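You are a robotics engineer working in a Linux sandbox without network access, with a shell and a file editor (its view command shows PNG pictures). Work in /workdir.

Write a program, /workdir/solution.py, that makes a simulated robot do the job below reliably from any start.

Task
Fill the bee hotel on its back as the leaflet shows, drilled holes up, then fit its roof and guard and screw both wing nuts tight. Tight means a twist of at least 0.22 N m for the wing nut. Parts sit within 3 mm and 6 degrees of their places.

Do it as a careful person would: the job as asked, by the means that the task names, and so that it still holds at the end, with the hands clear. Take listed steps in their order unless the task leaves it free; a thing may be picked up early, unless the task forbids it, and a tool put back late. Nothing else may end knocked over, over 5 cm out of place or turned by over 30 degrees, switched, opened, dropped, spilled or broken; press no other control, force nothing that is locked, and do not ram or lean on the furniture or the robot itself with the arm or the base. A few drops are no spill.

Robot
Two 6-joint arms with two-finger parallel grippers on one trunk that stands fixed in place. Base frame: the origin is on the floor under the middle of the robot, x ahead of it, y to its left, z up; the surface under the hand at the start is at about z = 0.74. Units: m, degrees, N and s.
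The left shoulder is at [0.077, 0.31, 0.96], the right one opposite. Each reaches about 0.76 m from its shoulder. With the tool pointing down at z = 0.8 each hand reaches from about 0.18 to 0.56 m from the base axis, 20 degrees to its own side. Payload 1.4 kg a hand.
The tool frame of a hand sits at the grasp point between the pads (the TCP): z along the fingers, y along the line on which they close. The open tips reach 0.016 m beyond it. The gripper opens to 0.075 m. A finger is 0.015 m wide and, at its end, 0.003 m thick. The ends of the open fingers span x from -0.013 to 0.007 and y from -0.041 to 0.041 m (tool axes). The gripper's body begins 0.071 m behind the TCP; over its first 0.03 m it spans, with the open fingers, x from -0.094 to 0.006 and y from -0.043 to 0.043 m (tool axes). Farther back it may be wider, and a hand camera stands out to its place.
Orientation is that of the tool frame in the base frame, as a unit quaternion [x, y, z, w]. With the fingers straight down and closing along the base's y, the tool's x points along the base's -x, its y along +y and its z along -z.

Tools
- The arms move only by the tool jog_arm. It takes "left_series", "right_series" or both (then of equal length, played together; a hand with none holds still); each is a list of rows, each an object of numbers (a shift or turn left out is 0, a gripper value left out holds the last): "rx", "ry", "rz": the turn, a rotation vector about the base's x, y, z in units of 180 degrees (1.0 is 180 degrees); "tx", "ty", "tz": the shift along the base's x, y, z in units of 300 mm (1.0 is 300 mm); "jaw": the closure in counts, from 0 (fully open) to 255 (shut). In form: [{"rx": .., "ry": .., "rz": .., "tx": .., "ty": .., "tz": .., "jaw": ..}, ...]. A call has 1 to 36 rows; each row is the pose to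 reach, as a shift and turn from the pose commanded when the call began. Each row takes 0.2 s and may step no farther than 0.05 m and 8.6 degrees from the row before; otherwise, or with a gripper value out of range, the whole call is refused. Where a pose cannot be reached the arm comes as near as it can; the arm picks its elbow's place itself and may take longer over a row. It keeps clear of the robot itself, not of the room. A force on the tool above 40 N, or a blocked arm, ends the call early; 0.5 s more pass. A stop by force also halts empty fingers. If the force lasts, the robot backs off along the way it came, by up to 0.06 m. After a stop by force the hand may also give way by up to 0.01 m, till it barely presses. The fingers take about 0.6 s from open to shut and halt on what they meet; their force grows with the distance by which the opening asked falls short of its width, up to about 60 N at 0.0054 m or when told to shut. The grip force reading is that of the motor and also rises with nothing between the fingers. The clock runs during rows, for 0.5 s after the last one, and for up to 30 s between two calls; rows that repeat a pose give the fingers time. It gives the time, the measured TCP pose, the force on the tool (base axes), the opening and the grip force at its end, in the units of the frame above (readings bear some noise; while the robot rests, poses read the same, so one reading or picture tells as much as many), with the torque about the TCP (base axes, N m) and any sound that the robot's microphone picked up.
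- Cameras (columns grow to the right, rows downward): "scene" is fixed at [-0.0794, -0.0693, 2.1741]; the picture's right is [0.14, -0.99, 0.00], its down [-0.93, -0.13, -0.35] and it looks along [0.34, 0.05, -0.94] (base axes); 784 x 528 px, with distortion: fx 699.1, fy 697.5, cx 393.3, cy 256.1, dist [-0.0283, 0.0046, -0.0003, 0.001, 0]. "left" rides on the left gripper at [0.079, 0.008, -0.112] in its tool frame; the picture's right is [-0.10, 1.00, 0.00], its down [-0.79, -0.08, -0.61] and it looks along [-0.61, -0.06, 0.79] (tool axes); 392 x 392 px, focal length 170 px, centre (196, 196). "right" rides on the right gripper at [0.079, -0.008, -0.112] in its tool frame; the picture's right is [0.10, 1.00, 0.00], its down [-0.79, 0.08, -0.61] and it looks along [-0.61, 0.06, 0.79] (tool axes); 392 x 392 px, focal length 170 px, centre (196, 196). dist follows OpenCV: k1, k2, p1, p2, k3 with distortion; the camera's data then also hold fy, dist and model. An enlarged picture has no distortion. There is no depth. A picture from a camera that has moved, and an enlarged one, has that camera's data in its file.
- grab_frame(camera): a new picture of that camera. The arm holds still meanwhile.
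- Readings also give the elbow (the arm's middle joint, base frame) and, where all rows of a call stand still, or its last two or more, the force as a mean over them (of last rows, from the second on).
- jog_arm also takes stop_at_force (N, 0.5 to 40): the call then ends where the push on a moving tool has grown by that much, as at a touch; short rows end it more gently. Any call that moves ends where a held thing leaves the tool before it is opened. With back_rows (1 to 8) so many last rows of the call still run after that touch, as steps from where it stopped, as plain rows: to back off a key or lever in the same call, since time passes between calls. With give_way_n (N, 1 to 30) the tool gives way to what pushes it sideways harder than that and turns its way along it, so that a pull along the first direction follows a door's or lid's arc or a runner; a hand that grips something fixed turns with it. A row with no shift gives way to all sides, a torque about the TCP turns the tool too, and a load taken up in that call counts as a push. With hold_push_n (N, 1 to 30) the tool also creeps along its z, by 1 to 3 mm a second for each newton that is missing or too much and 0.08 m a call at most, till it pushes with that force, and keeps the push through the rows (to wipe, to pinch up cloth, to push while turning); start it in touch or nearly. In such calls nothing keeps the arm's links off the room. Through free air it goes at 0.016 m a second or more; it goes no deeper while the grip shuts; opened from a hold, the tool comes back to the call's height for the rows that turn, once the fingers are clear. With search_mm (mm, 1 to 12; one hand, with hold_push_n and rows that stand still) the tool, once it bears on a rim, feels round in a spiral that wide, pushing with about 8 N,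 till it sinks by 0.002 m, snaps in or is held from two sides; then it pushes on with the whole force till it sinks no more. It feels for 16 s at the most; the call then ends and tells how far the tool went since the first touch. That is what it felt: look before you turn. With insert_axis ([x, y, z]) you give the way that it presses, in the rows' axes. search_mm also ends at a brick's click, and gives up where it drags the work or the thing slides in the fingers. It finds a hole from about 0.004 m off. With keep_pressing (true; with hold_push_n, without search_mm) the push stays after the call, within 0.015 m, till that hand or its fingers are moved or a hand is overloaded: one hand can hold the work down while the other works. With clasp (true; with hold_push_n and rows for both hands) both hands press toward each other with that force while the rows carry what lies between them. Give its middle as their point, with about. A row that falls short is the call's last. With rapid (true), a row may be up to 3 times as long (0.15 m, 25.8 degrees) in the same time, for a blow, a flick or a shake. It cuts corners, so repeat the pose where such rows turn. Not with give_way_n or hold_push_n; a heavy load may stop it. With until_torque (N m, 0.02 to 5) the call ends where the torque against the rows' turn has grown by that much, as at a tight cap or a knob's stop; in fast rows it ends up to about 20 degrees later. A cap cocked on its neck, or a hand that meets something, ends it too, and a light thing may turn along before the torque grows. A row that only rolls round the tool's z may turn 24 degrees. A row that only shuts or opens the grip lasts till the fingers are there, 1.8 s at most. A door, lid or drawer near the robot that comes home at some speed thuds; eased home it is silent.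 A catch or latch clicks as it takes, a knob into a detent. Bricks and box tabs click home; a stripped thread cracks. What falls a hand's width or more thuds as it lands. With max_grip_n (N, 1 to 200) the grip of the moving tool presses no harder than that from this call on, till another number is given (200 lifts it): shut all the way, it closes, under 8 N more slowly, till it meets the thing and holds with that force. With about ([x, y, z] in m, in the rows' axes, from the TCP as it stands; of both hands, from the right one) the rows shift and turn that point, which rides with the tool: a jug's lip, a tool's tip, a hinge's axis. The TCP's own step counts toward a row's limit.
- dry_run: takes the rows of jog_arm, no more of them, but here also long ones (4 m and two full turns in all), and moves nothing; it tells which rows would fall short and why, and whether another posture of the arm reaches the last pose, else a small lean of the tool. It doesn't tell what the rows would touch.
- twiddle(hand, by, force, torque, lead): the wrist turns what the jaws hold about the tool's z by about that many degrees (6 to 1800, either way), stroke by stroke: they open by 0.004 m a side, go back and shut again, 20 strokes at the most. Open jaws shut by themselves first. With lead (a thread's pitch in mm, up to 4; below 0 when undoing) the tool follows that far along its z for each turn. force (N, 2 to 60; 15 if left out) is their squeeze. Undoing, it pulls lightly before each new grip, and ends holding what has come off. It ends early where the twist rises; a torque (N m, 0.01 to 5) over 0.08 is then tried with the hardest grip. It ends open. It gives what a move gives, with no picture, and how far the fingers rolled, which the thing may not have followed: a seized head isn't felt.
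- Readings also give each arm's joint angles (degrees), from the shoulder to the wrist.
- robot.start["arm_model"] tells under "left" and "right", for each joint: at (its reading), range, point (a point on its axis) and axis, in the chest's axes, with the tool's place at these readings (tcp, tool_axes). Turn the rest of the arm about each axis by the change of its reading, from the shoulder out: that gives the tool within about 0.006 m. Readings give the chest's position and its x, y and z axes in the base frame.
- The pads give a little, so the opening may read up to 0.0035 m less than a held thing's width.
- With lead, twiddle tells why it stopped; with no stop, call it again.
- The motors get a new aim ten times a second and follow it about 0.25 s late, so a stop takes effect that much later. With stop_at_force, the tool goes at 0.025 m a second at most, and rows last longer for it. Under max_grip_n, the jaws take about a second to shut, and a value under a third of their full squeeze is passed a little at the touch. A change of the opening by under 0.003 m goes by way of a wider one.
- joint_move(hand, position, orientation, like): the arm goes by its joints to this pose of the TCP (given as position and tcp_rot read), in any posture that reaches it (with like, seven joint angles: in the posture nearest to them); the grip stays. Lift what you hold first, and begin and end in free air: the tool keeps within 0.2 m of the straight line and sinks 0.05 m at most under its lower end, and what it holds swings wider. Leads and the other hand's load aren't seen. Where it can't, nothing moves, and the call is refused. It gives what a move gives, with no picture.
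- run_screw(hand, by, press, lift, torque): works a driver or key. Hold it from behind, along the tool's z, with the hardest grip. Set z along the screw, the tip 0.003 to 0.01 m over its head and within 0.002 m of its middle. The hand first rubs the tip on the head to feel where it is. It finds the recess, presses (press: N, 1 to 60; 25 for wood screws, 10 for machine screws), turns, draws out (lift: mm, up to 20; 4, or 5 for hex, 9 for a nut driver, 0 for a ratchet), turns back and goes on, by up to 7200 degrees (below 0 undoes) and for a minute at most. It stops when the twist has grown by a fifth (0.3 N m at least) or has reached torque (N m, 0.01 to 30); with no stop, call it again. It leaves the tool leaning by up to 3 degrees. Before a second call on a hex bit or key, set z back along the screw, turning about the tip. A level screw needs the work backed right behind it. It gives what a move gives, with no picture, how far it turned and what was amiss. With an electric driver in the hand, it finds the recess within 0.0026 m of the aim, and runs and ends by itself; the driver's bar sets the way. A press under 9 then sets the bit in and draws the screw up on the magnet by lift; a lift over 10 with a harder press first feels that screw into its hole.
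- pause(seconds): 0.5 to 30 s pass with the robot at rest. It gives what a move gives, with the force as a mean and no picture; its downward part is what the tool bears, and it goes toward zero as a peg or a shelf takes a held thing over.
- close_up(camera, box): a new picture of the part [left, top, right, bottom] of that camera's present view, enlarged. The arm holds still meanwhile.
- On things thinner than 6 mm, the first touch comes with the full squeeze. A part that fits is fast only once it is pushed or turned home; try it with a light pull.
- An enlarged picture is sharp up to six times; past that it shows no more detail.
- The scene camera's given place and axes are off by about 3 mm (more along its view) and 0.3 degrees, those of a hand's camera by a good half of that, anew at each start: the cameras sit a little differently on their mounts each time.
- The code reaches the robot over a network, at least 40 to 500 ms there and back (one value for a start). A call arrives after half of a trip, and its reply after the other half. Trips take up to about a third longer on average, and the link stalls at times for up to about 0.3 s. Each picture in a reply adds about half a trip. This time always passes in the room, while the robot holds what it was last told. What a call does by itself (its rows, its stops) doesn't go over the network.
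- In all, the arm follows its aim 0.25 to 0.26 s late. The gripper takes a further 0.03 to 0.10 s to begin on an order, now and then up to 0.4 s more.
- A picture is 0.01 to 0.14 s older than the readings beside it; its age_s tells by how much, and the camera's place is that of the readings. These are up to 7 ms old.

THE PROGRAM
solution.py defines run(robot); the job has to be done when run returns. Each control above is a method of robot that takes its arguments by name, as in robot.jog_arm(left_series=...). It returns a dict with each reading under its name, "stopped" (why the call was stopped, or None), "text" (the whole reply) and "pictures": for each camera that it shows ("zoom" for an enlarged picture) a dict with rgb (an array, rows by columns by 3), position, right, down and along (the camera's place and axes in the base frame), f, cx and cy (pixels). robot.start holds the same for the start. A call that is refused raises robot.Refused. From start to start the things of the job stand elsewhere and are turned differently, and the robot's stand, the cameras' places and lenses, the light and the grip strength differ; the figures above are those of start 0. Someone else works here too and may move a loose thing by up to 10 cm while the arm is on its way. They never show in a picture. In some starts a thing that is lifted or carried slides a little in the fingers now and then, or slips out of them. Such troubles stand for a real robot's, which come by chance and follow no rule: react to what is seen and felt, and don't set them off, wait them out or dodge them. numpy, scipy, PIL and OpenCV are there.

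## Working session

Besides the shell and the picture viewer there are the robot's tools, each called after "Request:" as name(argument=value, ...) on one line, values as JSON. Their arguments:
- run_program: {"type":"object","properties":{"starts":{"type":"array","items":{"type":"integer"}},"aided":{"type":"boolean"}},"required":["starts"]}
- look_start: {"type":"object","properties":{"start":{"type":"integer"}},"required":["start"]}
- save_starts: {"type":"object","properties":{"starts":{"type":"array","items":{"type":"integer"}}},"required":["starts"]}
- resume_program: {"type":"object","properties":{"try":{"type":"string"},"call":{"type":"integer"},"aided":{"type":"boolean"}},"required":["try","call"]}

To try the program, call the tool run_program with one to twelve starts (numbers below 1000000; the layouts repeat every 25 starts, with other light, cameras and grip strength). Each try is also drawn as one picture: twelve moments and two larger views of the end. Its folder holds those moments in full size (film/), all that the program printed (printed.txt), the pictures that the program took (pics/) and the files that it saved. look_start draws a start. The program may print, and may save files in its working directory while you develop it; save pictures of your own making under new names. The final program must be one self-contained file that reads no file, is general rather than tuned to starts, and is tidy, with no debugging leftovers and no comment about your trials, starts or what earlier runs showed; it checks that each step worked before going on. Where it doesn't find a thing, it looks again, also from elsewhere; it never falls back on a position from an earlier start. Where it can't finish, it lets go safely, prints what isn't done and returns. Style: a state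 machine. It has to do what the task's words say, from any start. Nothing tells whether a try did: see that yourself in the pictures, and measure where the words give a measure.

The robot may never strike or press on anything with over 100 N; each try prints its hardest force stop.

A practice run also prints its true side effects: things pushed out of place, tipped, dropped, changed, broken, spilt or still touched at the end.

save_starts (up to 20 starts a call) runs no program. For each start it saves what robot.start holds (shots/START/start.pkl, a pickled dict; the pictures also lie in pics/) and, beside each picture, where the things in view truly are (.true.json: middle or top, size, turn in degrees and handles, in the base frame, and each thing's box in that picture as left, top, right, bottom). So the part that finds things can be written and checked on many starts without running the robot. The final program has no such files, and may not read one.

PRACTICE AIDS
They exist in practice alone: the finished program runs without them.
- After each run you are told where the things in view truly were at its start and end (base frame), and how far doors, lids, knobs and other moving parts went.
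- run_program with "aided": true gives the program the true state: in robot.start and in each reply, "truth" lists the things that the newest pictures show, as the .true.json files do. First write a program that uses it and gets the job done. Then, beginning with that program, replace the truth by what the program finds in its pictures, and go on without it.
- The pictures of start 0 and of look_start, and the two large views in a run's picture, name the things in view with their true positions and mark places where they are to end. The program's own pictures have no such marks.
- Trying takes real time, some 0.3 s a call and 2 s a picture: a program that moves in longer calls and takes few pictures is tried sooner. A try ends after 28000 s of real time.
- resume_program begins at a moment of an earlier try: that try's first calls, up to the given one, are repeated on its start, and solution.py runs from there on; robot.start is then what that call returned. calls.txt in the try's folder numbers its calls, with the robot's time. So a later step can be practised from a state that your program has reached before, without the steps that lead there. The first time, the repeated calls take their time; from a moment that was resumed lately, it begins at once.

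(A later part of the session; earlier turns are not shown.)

```bash
cd /workdir; cat src/job.py
```

```text
from handle import *
import enum

MOST_SETBACKS, MOST_SURVEYS, MOST_MOVES = 12, 4, 16


class State(enum.Enum):
    CALIBRATE = enum.auto()
    SURVEY = enum.auto()
    CHOOSE = enum.auto()
    INSPECT = enum.auto()
    PICK = enum.auto()
    CARRY = enum.auto()
    VERIFY = enum.auto()
    SCREW = enum.auto()
    SEARCH = enum.auto()
    RECOVER = enum.auto()
    FINISH = enum.auto()
    END = enum.auto()


class Job:
    """The state machine. Each state is a method of its name that does one step and gives the next state."""

    def __init__(self, robot):
        self.robot, self.world = robot, World()
        self.crew = Crew(robot, self.world)
        self.scout = Scout(self.crew)
        self.handler = Handler(self.crew, self.scout)
        self.planner = Planner(self.world, self.crew.arms)
        self.places, self.tries = list(PLACES), collections.Counter()
        self.state, self.resume = State.CALIBRATE, None
        self.thing = self.transfer = self.release = self.sites = self.lost = None

    def run(self):
        while self.state is not State.END:
            try:
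                self.state = getattr(self, self.state.name.lower())()
            except (Setback, self.robot.Refused) as trouble:
                self.state = self.setback(trouble)

    def spent(self, what, most):
        """Count one more try of this sort for the part that is due; True once there were too many."""
        self.tries[what] += 1
        return self.tries[what] > most

    def setback(self, trouble):
        print(f"{self.state.name.lower()}: {trouble}")
        if self.state is State.FINISH:
            return State.END
        if self.state is not State.RECOVER:
            self.resume = self.state
        arm = self.crew.active
        if isinstance(trouble, Slip):
            self.lose(arm.held()[0])
            arm.load = None
        elif self.state is State.PICK:
            self.planner.shun(self.transfer.T)
        elif self.state is State.CARRY and self.release is not None:
            self.planner.shun(self.release.T @ inv(arm.load.T) if arm.load else arm.T)
        return State.FINISH if self.spent("setbacks", MOST_SETBACKS) else State.RECOVER

    def lose(self, body):
        """The thing in work is not where it was taken to be; `body` is where it was last."""
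        self.lost = Body(body.shape, shifted(body.T, (TABLE + 0.02 - body.middle[2]) * Z))
        if self.thing.kind is CASE:
            self.world.put(self.thing, levelled(body.T, TABLE))
        else:
            self.world.forget(self.thing)
        return State.SEARCH

    def wanted(self):
        return collections.Counter(place.kind for place in self.places)

    def advance(self):
        self.places.pop(0)
        self.tries.clear()
        return State.CHOOSE if self.places else State.FINISH

    def calibrate(self):
        for arm in self.crew.arms:
            arm.jump(arm.station(*PARK))
        self.crew.active = None
        self.scout.calibrate()
        return State.SURVEY

    def survey(self):
        if self.spent("surveys", MOST_SURVEYS):
            return State.FINISH
        self.scout.survey(self.wanted())
        return State.CHOOSE

    def search(self):
        if self.thing.kind is CASE:
            self.scout.search_hotel(self.crew.nearest(self.lost.middle))
        else:
            self.scout.search(self.lost, self.wanted())
        self.lost = None
        return State.SURVEY if self.world.missing(self.wanted())[self.thing.kind] else State.CHOOSE

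    def plan(self, things):
        """The next transfer toward the part that is due: of the case, of that part, or of something in the way."""
        case, self.sites = self.world.one(CASE), self.planner.better_sites()
        transfer = self.sites and self.planner.best([case], sites=self.sites)
        self.world.reserve(transfer.release.T if transfer else case.T)
        if transfer is None:
            self.sites = None
            transfer = self.planner.best(things or self.world.loose(self.places[0].kind), self.places[0])
        for _ in range(3):
            if transfer is not None and transfer.blockers:
                transfer = self.planner.best(transfer.blockers[:1])
        return transfer if transfer is not None and not transfer.blockers else None

    def choose(self):
        if self.spent("moves", MOST_MOVES):
            return State.FINISH
        large = [kind for kind in (ROOF, GUARD) if self.world.missing(self.wanted())[kind]]
        self.transfer = None if large else self.plan(None)
        if self.transfer is None:
            return State.SURVEY
        self.thing = self.transfer.thing
        return State.INSPECT

    def inspect(self):
        if self.thing.kind is CASE:
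            self.scout.search_hotel(self.transfer.arm)
        elif not self.scout.inspect(self.transfer.arm, self.thing):
            return self.lose(self.thing)
        self.transfer = self.plan([self.thing] if self.thing.kind is self.places[0].kind else None)
        return State.PICK if self.transfer is not None and self.transfer.thing is self.thing else State.CHOOSE

    def pick(self):
        if not self.handler.approach(self.transfer):
            self.planner.shun(self.transfer.T)
            return State.CHOOSE
        self.handler.grasp(self.transfer)
        return State.CARRY

    def carry(self):
        arm, self.release = self.crew.active, None
        if self.spent("carries", 2 * MOST_MOVES):
            return State.FINISH
        place = self.places[0] if self.thing.kind is self.places[0].kind and self.sites is None else None
        options = self.planner.options(arm, self.thing, place, self.sites)
        release = self.planner.release(arm, self.thing, inv(arm.load.T), arm.load.width, options)
        if release.T is None:
            raise Setback(f"there is no place for the {self.thing.kind.name}")
        self.release = release
        if release.place is None:
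            return State.CHOOSE if self.handler.set_down(arm, release) else State.CARRY
        return State.VERIFY if self.handler.insert(arm, release) else State.CARRY

    def verify(self):
        arm, part = self.crew.active, self.thing
        if part.kind is NUT:
            return State.SCREW
        arm.play([arm.aim] * 3)
        self.scout.see_hotel(arm)
        seen = self.scout.see_part(arm, part, (0, 0.005, 0.01, 0.015, 0.02, 0.026))
        if seen.quality > PLAUSIBLE and seen.middle[2] - part.middle[2] > 0.003:
            part.T, part.seat = seen.T, None
            raise Setback(f"the {part.kind.name} is not right down")
        return self.advance()

    def screw(self):
        return self.advance() if self.handler.screw(self.thing) else self.lose(self.thing)

    def recover(self):
        """Free the hand and draw it up, then take up the work again."""
        arm = self.crew.active
        if arm is not None:
            if arm.load is None:
                arm.open(min(arm.gap + RELEASE_GAP, FULL_GAP))
            up = rise(arm, arm.q, arm.outline(), UNSEEN_TOP + 0.02)
            arm.play(arm.timed([arm.command(q) for q in up], 0.25))
            if arm.load is not None:
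                return State.CARRY
        if self.lost is not None:
            return State.SEARCH
        return self.resume if self.resume in (State.CALIBRATE, State.SURVEY, State.SCREW) else State.CHOOSE

    def finish(self):
        """Report what is left to do, put down what is still in the hand, and clear the table of the arms."""
        left = ", ".join(f"{count} x {kind.name}" for kind, count in self.wanted().items())
        print(f"Not done: {left}." if left else "The bee hotel is filled, and its roof, guard and nuts are on.")
        arm = self.crew.active
        if arm is not None and arm.load is not None:
            thing = arm.load.thing
            options = self.planner.options(arm, thing, None, self.sites)
            release = self.planner.release(arm, thing, inv(arm.load.T), arm.load.width, options)
            if release.T is None or not self.handler.set_down(arm, release):
                arm.glide(arm.T, shifted(arm.T, (TABLE - arm.held()[0].corners[:, 2].min()) * Z), 0.03)
                self.handler.let_go(arm, min(arm.gap + RELEASE_GAP, FULL_GAP), HOVER)
        elif arm is not None:
            arm.open(min(arm.gap + RELEASE_GAP, FULL_GAP))
        self.crew.park()
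        return State.END


def run(robot):
    Job(robot).run()
```

```bash
cd /workdir; cat src/handle.py
```

```text
from scout import *

SHAKE_ROOM, STEP, PAST, BLOCKED = 0.012, 0.016, 0.004, 0.0055
LIGHT_GRIP = 5
NUT_GRIP, NUT_GAP, PITCH = 0.019, 0.046, 0.001
SEAT_TWIST, FINAL_TWIST, TIGHT = 0.15, 0.7, 0.42


class Handler:
    """The moves by which things are picked up, fitted, set down and screwed."""

    def __init__(self, crew, scout):
        self.crew, self.world, self.scout = crew, crew.world, scout

    def hover(self, arm, T, thing, gap):
        """A pose above the grip at T from which the open fingers can slide onto the thing."""
        spheres = arm.spheres(gap)
        lift = thing.corners[:, 2].max() + SHAKE_ROOM - lowest(T, spheres[spheres[:, 2] > 0])
        ways = [(share, (1 - share) * way_out(T) - share * T[:3, 2]) for share in (0, 0.4, 0.8)]
        options = [(share + 60 * abs(more), shifted(T, way / way[2] * (lift + more)))
                   for share, way in ways for more in (0, 0.01, 0.02, -0.008)]
        poses = np.array([hand for _, hand in options])
        costs = self.world.crowding(poses, spheres, self.world.without(), thing)[0] + [cost for cost, _ in options]
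        costs[joint_margin(arm.joints(poses)) < 1.5] = np.inf
        if not np.isfinite(costs).any():
            raise Setback(f"the {thing.kind.name} can't be approached")
        return poses[np.argmin(costs)]

    def approach(self, transfer):
        """Bring the open fingers around the thing; False if it is no longer there."""
        arm, thing = transfer.arm, transfer.thing
        for _ in range(3):
            planned = transfer.T
            above = self.hover(arm, planned, thing, transfer.gap)
            if norm(difference(above, arm.T)) > 0.05 or arm is not self.crew.active or abs(arm.gap - transfer.gap) > 0.002:
                self.crew.go(arm, arm.joints(above), gap=transfer.gap)
            arm.settle(above, 0.003)
            if not self.scout.glance(arm, thing):
                return False
            if norm((transfer.T - planned)[:3, 3]) < 0.004:
                break
        arm.glide(transfer.T @ inv(planned) @ above, transfer.T, 0.045)
        return True

    def grasp(self, transfer):
        """Shut the fingers and lift the thing clear of its pegs. A skewed pinch is light until the thing is free to turn."""
        arm, thing, grip = transfer.arm, transfer.thing, transfer.grip
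        skewed = not np.allclose(transfer.hand, grip.T)
        arm.shut(LIGHT_GRIP if skewed else thing.kind.squeeze)
        if not -0.0045 < arm.gap - grip.width < (0.016 if skewed else 0.003):
            raise Setback(f"the fingers missed the {thing.kind.name}")
        miss = difference(inv(arm.T) @ thing.T @ transfer.frame, inv(transfer.hand))
        spin = turn(Y, math.degrees(miss[4]))
        point = apply(inv(arm.T) @ thing.T @ transfer.frame, transfer.hand[:3, 3]) * (1, 0, 1)
        self.world.take(thing)
        arm.take(Load(thing, pose(spin, point) @ inv(grip.T), grip.width))
        arm.glide(arm.T, shifted(arm.T, 0.028 * Z), 0.03 if skewed else 0.05, rest=False)
        if skewed:
            arm.shut(thing.kind.squeeze)

    def let_go(self, arm, gap, lift, seat=None):
        """Hand the weight over, open without springing aside, and draw the fingers off."""
        thing, arm.load.weight = arm.load.thing, 0.0
        arm.push(0)
        thing.seat = seat
        self.world.put(thing, arm.held()[0].T if seat is None else self.world.one(CASE).T @ seat)
        arm.open(gap)
        arm.glide(arm.T, shifted(arm.T, lift * way_out(arm.T)), 0.05, rest=False)

    def lower(self, arm, line, top, goal):
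        """Lower the load along a line of tool poses, shaking it in where it sticks; False if it stays stuck."""
        def height():
            return goal + (arm.T - line(goal))[2, 3]

        marks = np.linspace(top, goal - PAST, math.ceil((top - goal + PAST) / STEP) + 1)
        for upper, lower in zip(marks, marks[1:]):
            arm.glide(line(upper), line(lower), 0.025, rest=False)
            allowed = max(lower + BLOCKED, goal + 0.0025)
            for radius in (0.002, 0.0035):
                if height() > allowed:
                    arm.wiggle(line(min(lower, height() - 0.006)), radius)
            if height() > allowed:
                arm.push(0)
                arm.glide(arm.T, line(top), 0.03, rest=False)
                return False
        return True

    def insert(self, arm, release):
        """Steer the load over its place by sight and lower it; False if it or the case has moved and a new plan is due."""
        place, load, case = release.place, arm.load, self.world.one(CASE)
        top = place.entry + LOOK_HEIGHT
        goal = apply(inv(case.T) @ release.T, load.thing.shape.middle)[2] - apply(place.T, load.thing.shape.middle)[2]
        seat = shifted(inv(case.T) @ release.T, -goal * Z)

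        def line(height):
            return case.T @ shifted(seat, height * Z) @ inv(load.T)

        planned = line(top)
        high = max(height for height in top + vec(0, 0.01, 0.02) if height == top or joint_margin(arm.joints(line(height))) > 2)
        self.crew.go(arm, arm.joints(line(high)), STILL)
        foot = load.thing.shape.corners[load.thing.shape.corners[:, 2] < 0.005]
        for attempt in range(5):
            if not self.scout.see_hotel(arm):
                self.scout.search_hotel(arm)
                return False
            self.scout.see_load(arm)
            change = difference(line(top), planned)
            if norm(change[:3]) > 0.015 or norm(change[3:]) > 0.07:
                return False
            error = np.linalg.norm((apply(arm.T @ load.T, foot) - apply(case.T @ seat, foot))[:, :2], axis=1).max()
            if attempt and error < place.play * (0.3 + 0.2 * attempt) or attempt == 4:
                break
            arm.settle(line(top), 0.01, 1)
        if not self.lower(arm, line, top, goal):
            raise Setback(f"the {place.kind.name} did not go in")
        self.let_go(arm, release.gap, min(0.045, top - goal + 0.02), seat)
        return True

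    def set_down(self, arm, release):
        """Set the load down on the table; False if it has moved in the fingers and a new plan is due."""
        load, planned = arm.load, release.T @ inv(arm.load.T)
        self.crew.go(arm, arm.joints(shifted(planned, (HOVER - 0.005) * Z)))
        arm.settle(shifted(planned, (HOVER - 0.01) * Z), 0.004)
        self.scout.see_load(arm)
        goal = release.T @ inv(load.T)
        if norm(difference(goal, planned)[3:]) > 0.12 or joint_margin(arm.joints(goal)) < 1:
            return False
        arm.glide(shifted(goal, (HOVER - 0.01) * Z), shifted(goal, -PAST * Z), 0.025)
        self.let_go(arm, release.gap, HOVER - 0.005)
        self.world.move(load.thing, shifted(release.T, (load.thing.T - release.T)[:3, 3] * (1, 1, 0)))
        return True

    def tighten(self, arm):
        """Press the hotel down and twist with the wrist; True once the nut holds against it, False if it turns on."""
        clockwise = MIRROR[arm.side]
        arm.shut(60)
        arm.push(8)
        for count in range(25):
            arm.push(15, FINAL_TWIST)
            twist = clockwise * (arm.aim - arm.sag - arm.q)[5] * STIFFNESS[5]
            if twist > TIGHT or clockwise * arm.q[5] > 100 or count > 5 and twist < SEAT_TWIST:
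                break
        arm.push(8)
        arm.push(0)
        return twist > TIGHT

    def screw(self, nut):
        """Run a nut down its stud by half turns, then tighten it; False if it isn't on the stud."""
        arm = min(self.crew.arms, key=lambda arm: norm((nut.middle - ARM_BASE[arm.side])[:2]))

        def hand(roll, height):
            return pose(tool_axes(heading(nut.middle - ARM_BASE[arm.side]), 0, -roll), nut.T[:3, 3] + (NUT_GRIP + height) * Z)

        def rolled(start, end, height, step):
            return arm.led([hand(roll, height) for roll in np.linspace(start, end, math.ceil(abs(end - start) / step) + 1)])

        self.crew.go(arm, arm.joints(hand(0, 0.036)), STILL, NUT_GAP)
        if not self.scout.see_hotel(arm):
            self.scout.search_hotel(arm)
            raise Setback("the case has been moved")
        seen = self.scout.see_part(arm, nut, (0.001, 0.005), range(0, 180, 15))
        if seen.quality < 0.42:
            return False
        height = float(np.clip((seen.T - nut.T)[2, 3], 0, 0.006))
        roll = wrap(heading(nut.middle - ARM_BASE[arm.side]) - heading(seen.T[:, 0]) + 12, 180) - 12
        arm.settle(hand(roll, 0.036), 0.002)
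        self.scout.see_hotel(arm)
        arm.glide(hand(roll, 0.036), hand(roll, height), 0.04)
        for _ in range(22):
            arm.shut(NUT.squeeze)
            if abs(arm.gap - 0.0135) > 0.003:
                raise Setback("the fingers missed the wing nut")
            end = 90
            if not arm.play(rolled(roll, end, height - 0.003, 7.5), until_torque=SEAT_TWIST):
                if self.tighten(arm):
                    arm.open(0.03)
                    arm.glide(arm.T, shifted(arm.T, 0.035 * Z), 0.05, rest=False)
                    return True
                end = wrap(heading(nut.middle - ARM_BASE[arm.side]) - heading(-arm.T[:, 0]))
            height, roll = max(height - PITCH * (end - roll) / 360, 0), end - 180 if end > 75 else end
            arm.open(NUT_GAP)
            if roll != end:
                arm.play(rolled(end, roll, height + 0.001, 20), rapid=True)
                arm.play([arm.aim] * 2)
        raise Setback("the wing nut does not get tight")
```

```bash
cd /workdir; cat src/scout.py
```

```text
from calib import *
from planner import *

PARK, STILL = (0.22, 60, 0, 1.12), 6
CASE_STATIONS = [(0.32, -35, 5, 1.08), (0.34, -25, 20, 1.1), (0.28, -50, 12, 1.1)]
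CALIBRATION_VIEWS = [(0.27, 15, -25, -60), (0.3, 35, -20, 45), (0.26, 10, 0, 0), (0.32, 40, 0, 0), (0.3, 35, 20, -45),
                     (0.27, 15, 25, 60)]
SURVEY_STATIONS = ([(0.17, azimuth, 12, 1.09) for azimuth in (30, -15, -60)]
                   + [(0.31, azimuth, 10, 1.07) for azimuth in (-50, -20, 10, 35)]
                   + [(0.39, azimuth, 27, 1.04) for azimuth in (15, -10, -35)])
TILES = [(0, 0, 196, 196), (98, 0, 294, 196), (196, 0, 392, 196)]
SIGHTS = np.array([Z] + [turn(Z, way) @ turn(Y, slant) @ Z for slant in (18, 35, 50) for way in range(0, 360, 30)])
PLAUSIBLE = 0.5


class Crew:
    """The two arms, of which one works while the other is parked."""

    def __init__(self, robot, world):
        self.world, self.arms, self.active = world, [Arm(robot, side) for side in ARM_BASE], None

    def nearest(self, point):
        return min(self.arms, key=lambda arm: norm(point - ARM_BASE[arm.side]) - 0.05 * (arm is self.active))

    def go(self, arm, q, rest=0, gap=None):
        if self.active is not arm:
            self.park()
        self.active = arm
        arm.travel(self.world.route(arm, q, gap), rest, gap)

    def park(self):
        if self.active is not None:
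            self.go(self.active, self.active.station(*PARK))
        self.active = None


def viewpoints(world, arm, body, distance, count, axis=None):
    """Joint angles from which the camera sees the body well, each from another side; the first looks along the axis."""
    azimuth = heading(body.middle - ARM_BASE[arm.side])
    turns = np.array([turn(turn(Z, azimuth) @ X, side) @ tool_axes(azimuth, lean, roll)
                      for lean in range(0, 61, 10) for side in (-25, 0, 25) for roll in (-50, 0, 50)])
    right, down, along = np.moveaxis(-SIGHTS @ turns @ arm.camera[:3, :3], -1, 0)
    which, sight = np.nonzero((np.abs(right) < 0.45 * along) & (np.abs(down + 0.58 * along) < 0.22 * along))
    which, sight, further = np.tile(which, 4), np.tile(sight, 4), np.repeat([0, 0.04, 0.09, 0.16], len(which))
    eyes = body.middle + SIGHTS[sight] * (distance + further)[:, None]
    hands = shifted(np.array([pose(R) for R in turns])[which], eyes - turns[which] @ arm.camera[:3, 3])
    q, others, probes = arm.joints(hands), world.solids(body), apply(body.T, some(body.shape.points, 24))
    hidden = np.array([np.any([other.hides(body.middle + distance * way, probes, 0) for other in others
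                               if norm(other.middle - body.middle) < other.shape.radius + 0.1] or [probes[:, 0] < 0], 0).mean()
                       for way in SIGHTS])
    cost = 14 * further + 5 * hidden[sight] + excess(-joint_margin(q), -10, 6) + np.abs(q - arm.q).max(1) / 90
    cost[(joint_margin(q) < 3) | (lowest(hands, arm.spheres()) < UNSEEN_TOP + 0.012)] = np.inf
    usable = np.flatnonzero(np.isfinite(cost))
    if len(usable):
        cost[usable[gaps(hands[usable], arm.spheres()[::3], world.without()).min(1) < 0.025]] = np.inf
    chosen, wish = [], 0 if axis is None else 12 * (1 - np.abs(SIGHTS[sight] @ axis))
    while len(chosen) < count and np.isfinite(cost).any():
        best = np.argmin(cost + (0 if chosen else wish))
        chosen.append(q[best])
        cost += 40 * (SIGHTS[sight] @ SIGHTS[sight[best]] - math.cos(math.radians(36))).clip(0)
    return chosen


def case_in(view, expected=()):
    """The empty case, wherever the picture shows it in the middle of the table; the arm may still be uncalibrated."""
    def fitted(guess):
        prior = spread(0.02, 0.012, 3, 5)
        return fit_edges([view], CASE.shape, guess, prior, 0.004, start=fit_edges([view], CASE.shape, guess, prior, 0.009).T)

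    suggested = Finder([view], vec(0.15, -0.35), vec(0.8, 0.35), 0.004).suggestions(CASE, [], 4)
    guesses = [*expected, *(T @ pose(turn(Z, yaw)) for _, T in suggested for yaw in range(0, 360, 90))]
    best = Fit(CASE.shape, np.eye(4))
    for _ in range(3):
        best = max([best, *map(fitted, guesses)], key=lambda fit: fit.quality)
        if best.quality > 0.76:
            break
        guesses = [best.T @ pose(turn(Z, yaw), 0.014 * way) for yaw in (0, 180) for way in (0 * X, X, -X, Y, -Y, Z, -Z)]
    return fit_edges([view], CASE.shape, best.T, spread(0.02, 0.02, 5, 5), 0.002)


def shows_holes(view, thing, height):
    """Whether the thing's end face at this height has small dark spots."""
    x, y = np.meshgrid(*[np.arange(-0.025, 0.025, 0.001)] * 2)
    pixels = view.project(apply(thing.T, np.stack([x, y, 0 * x + height], -1))).astype(np.float32)
    face = cv2.remap(view.rgb.mean(2).astype(np.float32), pixels, None, cv2.INTER_LINEAR) + 3
    inside = thing.shape.distance(np.stack([x.ravel(), y.ravel(), np.full(x.size, LENGTH / 2)], 1)) < -0.003
    return (face < 0.7 * cv2.morphologyEx(face, cv2.MORPH_CLOSE, np.ones((11, 11)))).ravel()[inside].mean() > 0.04


class Scout:
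    """Takes the pictures and keeps the world up to date with them."""

    def __init__(self, crew):
        self.crew, self.world, self.surveys = crew, crew.world, 0

    def sightings(self, arm):
        for station in CASE_STATIONS:
            self.crew.go(arm, arm.station(*station), STILL)
            first = case_in(arm.look())
            if first.quality > PLAUSIBLE:
                break
        else:
            raise Setback("the case is not in sight")
        found, case = [], Body(CASE.shape, first.T)
        for aspect in CALIBRATION_VIEWS:
            q = viewpoint(arm, case.middle, *aspect)
            if q is not None:
                self.crew.go(arm, q, STILL)
                view = arm.look(case.middle, 0.3)
                fit = case_in(view, [case.T])
                if fit.quality > 0.68:
                    found.append(Sighting(arm, view, fit))
                    case.T = calibrate(found)[0]
        return found

    def calibrate(self):
        """Learn both arms' errors from pictures of the case."""
        found = [sighting for arm in self.crew.arms for sighting in self.sightings(arm)]
        found = max(([s for s in found if s.case[:3, 0] @ one.case[:3, 0] > 0.97] for one in found), key=len, default=[])
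        case, misfits = calibrate(found) if found else (None, [])
        if any(sum(s.arm is arm and misfit < 2.5 for s, misfit in zip(found, misfits)) < 4 for arm in self.crew.arms):
            raise Setback("the pictures of the case disagree")
        self.world.things.append(Thing(CASE, case))

    def survey(self, wanted):
        """Look over the whole table, each time from other places, and find the fixtures and the loose things anew."""
        world, views = self.world, []
        change = vec(0.02, 7, 0, -0.015) * (0, 1, -1)[self.surveys % 3]
        self.surveys += 1
        for arm in sorted(self.crew.arms, key=lambda arm: arm is not self.crew.active):
            for station in SURVEY_STATIONS:
                self.crew.go(arm, arm.station(*(station + change)), STILL, FULL_GAP)
                views += [arm.crop(tile) for tile in TILES]
        finder = Finder(views)
        world.things = [thing for thing in world.things if thing.kind in FIXED] + world.hotel()
        self.find_hotel(finder)
        for kind in (BENCH, LEAFLET, BOARD):
            if world.one(kind) is None:
                found = finder.sole(kind, world.known())
                if found is None or found.quality < 0.25:
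                    raise Setback(f"the {kind.name} is not in sight")
                world.things.append(found)
        self.add(finder, wanted)

    def add(self, finder, wanted):
        """Add what the pictures show of the things that are still missing."""
        world = self.world
        for kind in (GUARD, ROOF):
            found = finder.sole(kind, world.known(), 8) if world.missing(wanted)[kind] else None
            if found is not None and found.quality > 0.4:
                world.things.append(found)
        world.things += finder.small({kind: count for kind, count in world.missing(wanted).items() if kind not in (GUARD, ROOF)},
                                     world.known())

    def pictures(self, arm, body, count, size, axis=None):
        views = []
        for q in viewpoints(self.world, arm, body, 0.165 + 0.4 * size, count, axis):
            self.crew.go(arm, q, STILL)
            views.append(arm.look(body.middle, size))
        return Finder(views, body.middle[:2] - size / 2, body.middle[:2] + size / 2)

    def search(self, body, wanted):
        """Look for the missing things around the place where one was last."""
        self.add(self.pictures(self.crew.nearest(body.middle), body, 4, 2 * body.shape.radius + 0.25), wanted)

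    def inspect(self, arm, thing):
        """Look closely at a loose thing, and at which end is drilled; False if it isn't there."""
        axis = thing.T[:3, 2].copy()
        finder = self.pictures(arm, thing, 2, 2 * thing.shape.radius + 0.05, axis if abs(axis[2]) < 0.5 else None)
        found = finder.again(thing, self.world.known(thing))
        if found.quality < PLAUSIBLE:
            return False
        thing.T = found.T
        if thing.kind in DRILLED:
            facing = [unit(view.eye - thing.middle) @ thing.T[:3, 2] for view in finder.views]
            k = np.argmax(np.abs(facing))
            if abs(facing[k]) < 0.35:
                raise Setback(f"no end of the {thing.kind.name} was in view")
            if shows_holes(finder.views[k], thing, LENGTH * (facing[k] > 0)) != (facing[k] > 0):
                thing.T = thing.T @ END_OVER_END
        return True

    def find_hotel(self, finder):
        landmark = self.world.landmark()
        found = finder.again(landmark, self.world.known(*self.world.hotel()), self.world.hotel())
        if found.quality > 0.4:
            self.world.move(landmark, found.T)
        return found.quality > 0.4

    def search_hotel(self, arm):
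        if not self.find_hotel(self.pictures(arm, self.world.landmark(), 3, 0.45)):
            raise Setback("the case is not in sight")

    def glance(self, arm, thing):
        """Correct a loose thing's pose from where the hand is; False if it isn't there."""
        view, others = arm.look(thing.middle, 2 * thing.shape.radius + 0.03), self.world.solids(thing)
        prior = spread(0.005, 0.0012, 0.8, 4, pivot=thing.middle - thing.T[:3, 3])
        fit = fit_edges([view], thing.shape, thing.T, prior, 0.002, others, sweep(view, thing, others, 0.008))
        if fit.quality > PLAUSIBLE:
            self.world.move(thing, fit.T)
        return fit.quality > PLAUSIBLE

    def see_hotel(self, arm):
        """Correct the hotel's pose from where the hand is; False if it isn't there."""
        landmark = self.world.landmark()
        view, others = arm.look(landmark.middle, 0.25), self.world.solids(landmark) + arm.held()
        guess = Body(landmark.shape, levelled(landmark.T, landmark.support))
        prior, start = spread(0.008, 0.003, 0.6, 2), sweep(view, guess, others, 0.012)
        for reach in (0.004, 0.002):
            fit = fit_edges([view], guess.shape, guess.T, prior, reach, others, start)
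            start = fit.T
        if fit.quality > PLAUSIBLE:
            self.world.move(landmark, fit.T)
        return fit.quality > PLAUSIBLE

    def see_load(self, arm):
        """Measure how the load lies in the fingers. It is taken to have slid only if that fits clearly better."""
        load, body = arm.load, arm.held()[0]
        view, others = arm.look(body.middle, 2.3 * body.shape.radius + 0.01), self.world.solids()
        pivot = -arm.T[:3, :3] @ load.gripped[:3, 3]

        def fitted(hold, give):
            prior = spread((0.001 * give, 0.0008), 0.001 * give, (0.6, 0.7 * give), 0.6, arm.T[:3, :3], pivot)
            fit = fit_edges([view], body.shape, arm.T @ hold, prior, 0.001 + 0.001 * give, others)
            return fit_edges([view], body.shape, arm.T @ hold, prior, 0.0015, others, fit.T)

        down = arm.T[:3, :3].T @ -Z * (1, 0, 1)
        still = fitted(load.gripped, 1)
        slid = max((fitted(pose(turn(Y, tilt), depth * down) @ load.gripped, 3) for depth in (0, 0.005, 0.01)
                    for tilt in (0, -7, 7)), key=lambda fit: fit.quality)
        best = slid if slid.quality > max(still.quality + 0.07, PLAUSIBLE) else still
        load.T = inv(arm.T) @ best.T
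        if best is slid:
            load.gripped = load.T
        return best.quality

    def see_part(self, arm, part, heights, spins=(0,)):
        """The best match for a fitted part at or above its seat."""
        view, others = arm.look(part.middle, 2.3 * part.shape.radius + 0.02), self.world.solids(part)
        prior = spread(0.001, 0.003, 1.5, 1 if len(spins) == 1 else 8)
        fits = [fit_edges([view], part.shape, shifted(part.T, height * Z) @ pose(turn(Z, spin)), prior, 0.002, others)
                for height in heights for spin in spins]
        return max(fits, key=lambda fit: fit.quality - 4 * abs(fit.middle[2] - part.middle[2]))
```

```bash
cd /workdir; cat src/arm.py src/kin.py
```

```text
from kin import *
from plan import *

FRICTION_BAND, BACKLASH = vec(0.27, 0.4, 0.3, 0.3, 0.25, 0.22), 0.12
ROW_SHIFT, ROW_TURN, ROW_TIME, MOST_ROWS = 0.047, math.radians(8.2), 0.2, 36
STIFFNESS = np.radians([80, 80, 80, 10, 10, 5])
SHAKES = np.outer([1.2, -1, 0.8, -0.65, 0.5, -0.4, 0.3, -0.2, 0, 0, 0, 0], [0.6, 1, -1, 1, 0.7, 0.7])
FULL_GAP, HEAVY = 0.075, 1.0
NO_PUSH = np.zeros(6)


class Setback(Exception):
    """A step did not work."""


class Slip(Setback):
    """What the hand held has left it."""


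class Load:
    """A thing in the hand: its pose in the tool frame as gripped and as last seen, its width, and the weight borne."""

    def __init__(self, thing, T, width):
        self.thing, self.gripped, self.T, self.width, self.weight = thing, T, T, width, thing.kind.weight


def wrist_play(q):
    """The hand's weight takes up the play of the fourth joint."""
    return np.multiply.outer(0.27 * np.tanh((179 - q[..., 1:4].sum(-1)) / 7), np.eye(6)[3])


def row_cost(A, B):
    """How many rows of the greatest length lie between two poses."""
    d = difference(B, A)
    return max(norm(d[:3]) / ROW_SHIFT, norm(d[3:]) / ROW_TURN, 1e-6)


def joint_steps(corners):
    """The joint angles at every few degrees along a way."""
    steps = [np.array(corners[0], float)]
    for a, b in zip(corners, corners[1:]):
        steps += list(np.linspace(a, b, int(np.abs(b - a).max() / 3) + 2)[1:])
    return steps


class Arm:
    """One arm: its readings, its calibration, its moves and its camera."""

    def __init__(self, robot, side):
        self.robot, self.side = robot, side
        self.offsets, self.shift, self.mount = np.zeros(6), np.zeros(3), np.zeros(6)
        self.q = self.wood = self.load = None
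        self.sag = np.zeros(6)
        self.read(robot.start)
        self.aim = self.q.copy()
        self.lens = robot.start["pictures"][side]
        self.camera = inv(forward(side, self.q)) @ camera_pose(self.lens)

    def follow(self, motors):
        """Take over new motor angles; the first link trails its motor by the backlash."""
        first = motors[0] if self.q is None else np.clip(self.q[0], motors[0] - BACKLASH, motors[0] + BACKLASH)
        self.q = vec(first, *motors[1:])

    def read(self, reply):
        side = self.side
        q = np.array(reply[side + "_joint angles"], float)[[0, 1, 3, 4, 5, 6]]
        scale = np.repeat([1 / 0.0002, 1 / 0.001], 3)
        miss = difference(pose(quat_matrix(reply[side + "_tcp_rot"]), reply[side + "_position"]), forward(side, q))
        J = jacobian(side, q) * scale[:, None]
        self.follow(q + np.degrees(np.linalg.solve(J.T @ J + np.eye(6) / 0.0007 ** 2, J.T @ (miss * scale))))
        self.gap = reply[side + "_finger_gap"]
        self.reply = reply

    @property
    def T(self):
        """Where the tool truly is."""
        return self.tool(self.q)

    def tool(self, q):
        return shifted(forward(self.side, q + self.offsets + wrist_play(q + self.offsets)), self.shift)

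    def joints(self, T):
        """The joint readings at which the tool is truly at T."""
        q = inverse(self.side, shifted(T, -self.shift))
        return q - wrist_play(q) - self.offsets

    def look(self, point=None, size=None):
        """A new picture: the whole view, or an enlarged one that spans `size` metres around the point."""
        if point is None:
            return self.view(self.robot.grab_frame(camera=self.side)["pictures"][self.side])
        local = apply(inv(self.T @ nudged(self.camera, self.mount)), point)
        scale, width = self.lens["f"] / max(local[2], 0.02), len(self.lens["rgb"])
        half = np.clip(scale * size / 2, width / 12, width / 2)
        u, v = np.clip(scale * local[:2] + (self.lens["cx"], self.lens["cy"]), half, width - half)
        return self.crop([u - half, v - half, u + half, v + half])

    def crop(self, box):
        return self.view(self.robot.close_up(camera=self.side, box=[float(b) for b in box])["pictures"]["zoom"])

    def view(self, data):
        motors = inverse(self.side, camera_pose(data) @ inv(self.camera))
        if np.isfinite(motors).all():
            self.follow(motors)
        hand = Body(hand_shape(round(self.gap * 1000)), self.T)
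        view = View(data, self.T @ nudged(self.camera, self.mount), hand, self.wood)
        self.wood = view.wood
        return view

    def spheres(self, gap=None):
        return hand_spheres(round(1000 * (self.gap if gap is None else gap)), -MIRROR[self.side])

    def outline(self, gap=None):
        """Balls that fill the hand and its load, in the tool frame."""
        load = [placed(self.load.T, self.load.thing.shape.spheres)] if self.load else []
        return np.vstack([self.spheres(gap), *load])

    def held(self):
        return [Body(self.load.thing.shape, self.T @ self.load.T)] if self.load else []

    def station(self, radius, azimuth, lean, height):
        """Joint angles that put the camera at this distance from the shoulder's axis, `azimuth` to the outer side."""
        R = tool_axes(-MIRROR[self.side] * azimuth, lean)
        eye = ARM_BASE[self.side] * (1, 1, 0) + turn(Z, -MIRROR[self.side] * azimuth) @ vec(radius, 0, height)
        return self.joints(pose(R, eye - R @ self.camera[:3, 3]))

    def command(self, q, push=NO_PUSH):
        """What to ask of the soft joints so that they rest at q, bear the load and exert the push (force, torque)."""
        if self.load is not None and self.load.weight:
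            lever = forward(self.side, q)[:3, :3] @ apply(self.load.T, self.load.thing.shape.middle)
            push = push + self.load.weight * np.append(Z, cross(lever, Z))
        return q + self.sag + (jacobian(self.side, q).T @ push / STIFFNESS if push.any() else 0)

    def play(self, path, gap=None, **options):
        """Command these joint angles row by row; False if the twist asked for ended the move."""
        if not np.isfinite(path).all():
            raise Setback("the way is out of reach")
        corners, path = [self.aim] + list(np.clip(path, JOINT_LOW, JOINT_HIGH)), []
        for a, b in zip(corners, corners[1:]):
            rows = row_cost(forward(self.side, a), forward(self.side, b)) / (2.9 if options.get("rapid") else 1.02)
            path += list(np.linspace(a, b, int(rows) + 2)[1:])
        for first in range(0, len(path), MOST_ROWS):
            part, start = path[first:first + MOST_ROWS], forward(self.side, self.aim)
            steps = [difference(forward(self.side, q), start) / np.repeat([0.3, math.pi], 3) for q in part]
            rows = [dict(zip(("tx", "ty", "tz", "rx", "ry", "rz"), map(float, step))) for step in steps]
            if gap is not None:
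                rows = [dict(row, jaw=int(np.clip(round(255 * (1 - gap / FULL_GAP)), 0, 255))) for row in rows]
            self.read(self.robot.jog_arm(**{self.side + "_series": rows}, **options))
            stop = self.reply["stopped"] or next((key for key in self.reply if "out of reach" in key), None)
            self.aim = self.q.copy() if stop else part[-1]
            if stop and "until_torque" in options and "torque grew" in stop:
                return False
            self.check_load(stop)
            if stop:
                raise Setback(stop)
        return True

    def check_load(self, doubt):
        if self.load is not None and doubt:
            self.read(self.robot.pause(seconds=1.5))
        if self.load is not None and self.gap < self.load.width - 0.006:
            raise Slip(f"the {self.load.thing.kind.name} left the fingers")

    def jump(self, q):
        """Go by the joints; afterwards the commanded pose is known exactly."""
        T = forward(self.side, q)
        self.read(self.robot.joint_move(hand=self.side, position=T[:3, 3].tolist(),
                                        orientation=matrix_quat(T[:3, :3]).tolist()))
        self.aim = np.array(q)

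    def timed(self, corners, speed=1.0):
        """Rows from the present command through these joint angles that start and end gently."""
        fine = joint_steps([self.aim] + list(corners))
        poses = [forward(self.side, q) for q in fine]
        cost = np.cumsum([0] + [row_cost(a, b) for a, b in zip(poses, poses[1:])]) / speed
        count = 1
        while True:
            pace = np.minimum(np.minimum(np.arange(count) + 1, count - np.arange(count)) / 3, 1)
            if pace.sum() >= cost[-1]:
                break
            count += 1
        marks = np.cumsum(pace) / pace.sum() * cost[-1]
        return list(np.stack([np.interp(marks, cost, joint) for joint in np.transpose(fine)], 1))

    def travel(self, corners, rest=0, gap=None):
        """Swing through these joint angles, and wait for `rest` rows at the last."""
        aims = [self.command(q) for q in corners]
        aims[-1] += FRICTION_BAND * np.sign(aims[-1] - ([self.aim] + aims)[-2])
        heavy = self.load is not None and self.load.weight > HEAVY
        self.play(self.timed(aims, 0.5 if heavy else 1.0) + aims[-1:] * rest, gap)

    def settle(self, T, tolerance, tries=2):
        """Bring the tool to T: a fading shake works the joints out of their friction, and what remains is learnt."""
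        q = self.joints(T)
        for _ in range(tries):
            aim = self.command(q)
            self.play(self.timed([aim]) + list(aim + SHAKES))
            miss = norm((self.T - T)[:3, 3])
            self.sag = np.clip(self.sag + (q - self.q) * (1.0 if miss > 0.0015 else 0.6), -2.5, 2.5)
            if miss < tolerance:
                break

    def glide(self, A, B, speed, rest=True):
        """Move the tool straight from A to B, leading it by the joints' friction; at rest the lead is dropped."""
        d = difference(B, A)
        count = max(2, math.ceil(max(norm(d[:3]), 0.15 * norm(d[3:])) / speed / ROW_TIME))
        line = self.joints(np.array([between(A, B, s) for s in np.linspace(0, 1, count + 1)]))
        if not np.isfinite(line).all():
            raise Setback("the way is out of reach")
        lead = FRICTION_BAND * np.clip((line[-1] - line[0]) / 0.4, -1, 1)
        path = [self.command(q) + lead for q in line[1:]]
        self.play(path + path[-1:] * 2 + ([path[-1] - lead] if rest else []))

    def led(self, poses):
        """Rows through these tool poses that lead each joint by its friction."""
        line = self.joints(np.array(poses))
        return [self.command(q) + FRICTION_BAND * np.clip((q - last) / 0.2, -1, 1) for last, q in zip(line, line[1:])]

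    def wiggle(self, T, radius):
        """Circle round T, widening and narrowing again, and rock about the vertical meanwhile."""
        self.play(self.led([nudged(T, radius * math.sin(s) * vec(math.cos(6 * s), math.sin(6 * s), 0, 0, 0, 5 * math.sin(9 * s)))
                            for s in np.linspace(0, math.pi, 24)]))

    def push(self, force, twist=0.0):
        """Press down and twist clockwise from where the tool is, without forcing it sideways."""
        aim = self.command(self.q, vec(0, 0, -force, 0, 0, -twist))
        self.play(self.timed([aim], 0.3) + [aim] * 2)

    def take(self, load):
        self.load = load
        if load.weight > HEAVY:
            self.push(0)

    def open(self, gap):
        self.load = None
        self.play([self.aim], gap)

    def shut(self, force):
        self.play([self.aim], 0.0, max_grip_n=force)
from geom import *

ARM_BASE = {"left": vec(0.06, 0.3, 0.96), "right": vec(0.06, -0.3, 0.96)}
MIRROR = {"left": -1.0, "right": 1.0}
JOINT_LOW = vec(-148, -88, 2, -88, 2, -118)
JOINT_HIGH = vec(173, 118, 175, 88, 178, 118)
JOINT_HOME = vec(0, 0, 90, 90, 90, 0)
JOINT_POINTS = np.array([[0, 0, 0], [0.02, 0, 0], [0.02, 0, 0.264], [0.265, 0, 0.324], [0.265, 0, 0.25],
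                         [0.265, 0, 0.2147]])
TCP_HOME = vec(0.221, 0, 0.0837)
UPPER_ARM, FOREARM, FOREARM_BEND = 0.264, math.hypot(0.245, 0.06), math.atan2(0.06, 0.245)
STRETCHED = 22.0


def chain(side, q):
    """Tool pose, joint points and joint axes at the joint angles q (degrees)."""
    m = MIRROR[side]
    axes = np.array([[0, 0, m], [0, 1, 0], [0, 1, 0], [0, 1, 0], [-m, 0, 0], [0, 0, -m]], float)
    R, t = np.eye(3), ARM_BASE[side].copy()
    P, A = np.zeros((6, 3)), np.zeros((6, 3))
    for j in range(6):
        P[j], A[j] = R @ JOINT_POINTS[j] + t, R @ axes[j]
        R = R @ rot(axes[j] * math.radians(q[j] - JOINT_HOME[j]))
        t = P[j] - R @ JOINT_POINTS[j]
    return pose(R @ DOWN, R @ TCP_HOME + t), P, A


def forward(side, q):
    return chain(side, q)[0]


def jacobian(side, q):
    """Tool shift (m) and turn (rad) per radian of each joint."""
    T, P, A = chain(side, q)
    return np.vstack([np.cross(A, T[:3, 3] - P).T, A.T])


def inverse(side, T):
    """Joint angles for one or many tool poses, with the elbow up; NaN where a pose is too far."""
    m = MIRROR[side]
    x, z = T[..., :3, 0], T[..., :3, 2]
    w = T[..., :3, 3] - 0.044 * x - 0.1663 * z - ARM_BASE[side]
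    a = np.arctan2(w[..., 1], w[..., 0])
    ca, sa = np.cos(a), np.sin(a)
    z_out, z_side = z[..., 0] * ca + z[..., 1] * sa, z[..., 1] * ca - z[..., 0] * sa
    lean = np.arctan2(z_out, -z[..., 2])
    r = np.hypot(w[..., 0], w[..., 1]) - 0.074 * np.sin(lean) - 0.02
    h = w[..., 2] + 0.074 * np.cos(lean)
    c = (r * r + h * h - UPPER_ARM ** 2 - FOREARM ** 2) / (2 * UPPER_ARM * FOREARM)
    bend = np.arccos(np.where(np.abs(c) < 1, c, np.nan))
    shoulder = np.arctan2(r, h) - np.arctan2(FOREARM * np.sin(bend), UPPER_ARM + FOREARM * c)
    elbow = bend + FOREARM_BEND
    ahead = np.stack([ca * np.cos(lean), sa * np.cos(lean), np.sin(lean)], -1)
    roll = np.arctan2((ahead * T[..., :3, 1]).sum(-1), -(ahead * x).sum(-1))
    return np.degrees(np.stack([m * a, shoulder, elbow, math.pi - lean - shoulder - elbow,
                                math.pi / 2 - m * np.arcsin(np.clip(z_side, -1, 1)), m * roll], -1))


def joint_margin(q):
    """Degrees left to the nearest joint limit or to the stretched elbow."""
    margin = np.minimum(np.minimum(q - JOINT_LOW, JOINT_HIGH - q).min(-1), (q[..., 2] - STRETCHED) / 2)
    return np.nan_to_num(margin, nan=-90.0)
```

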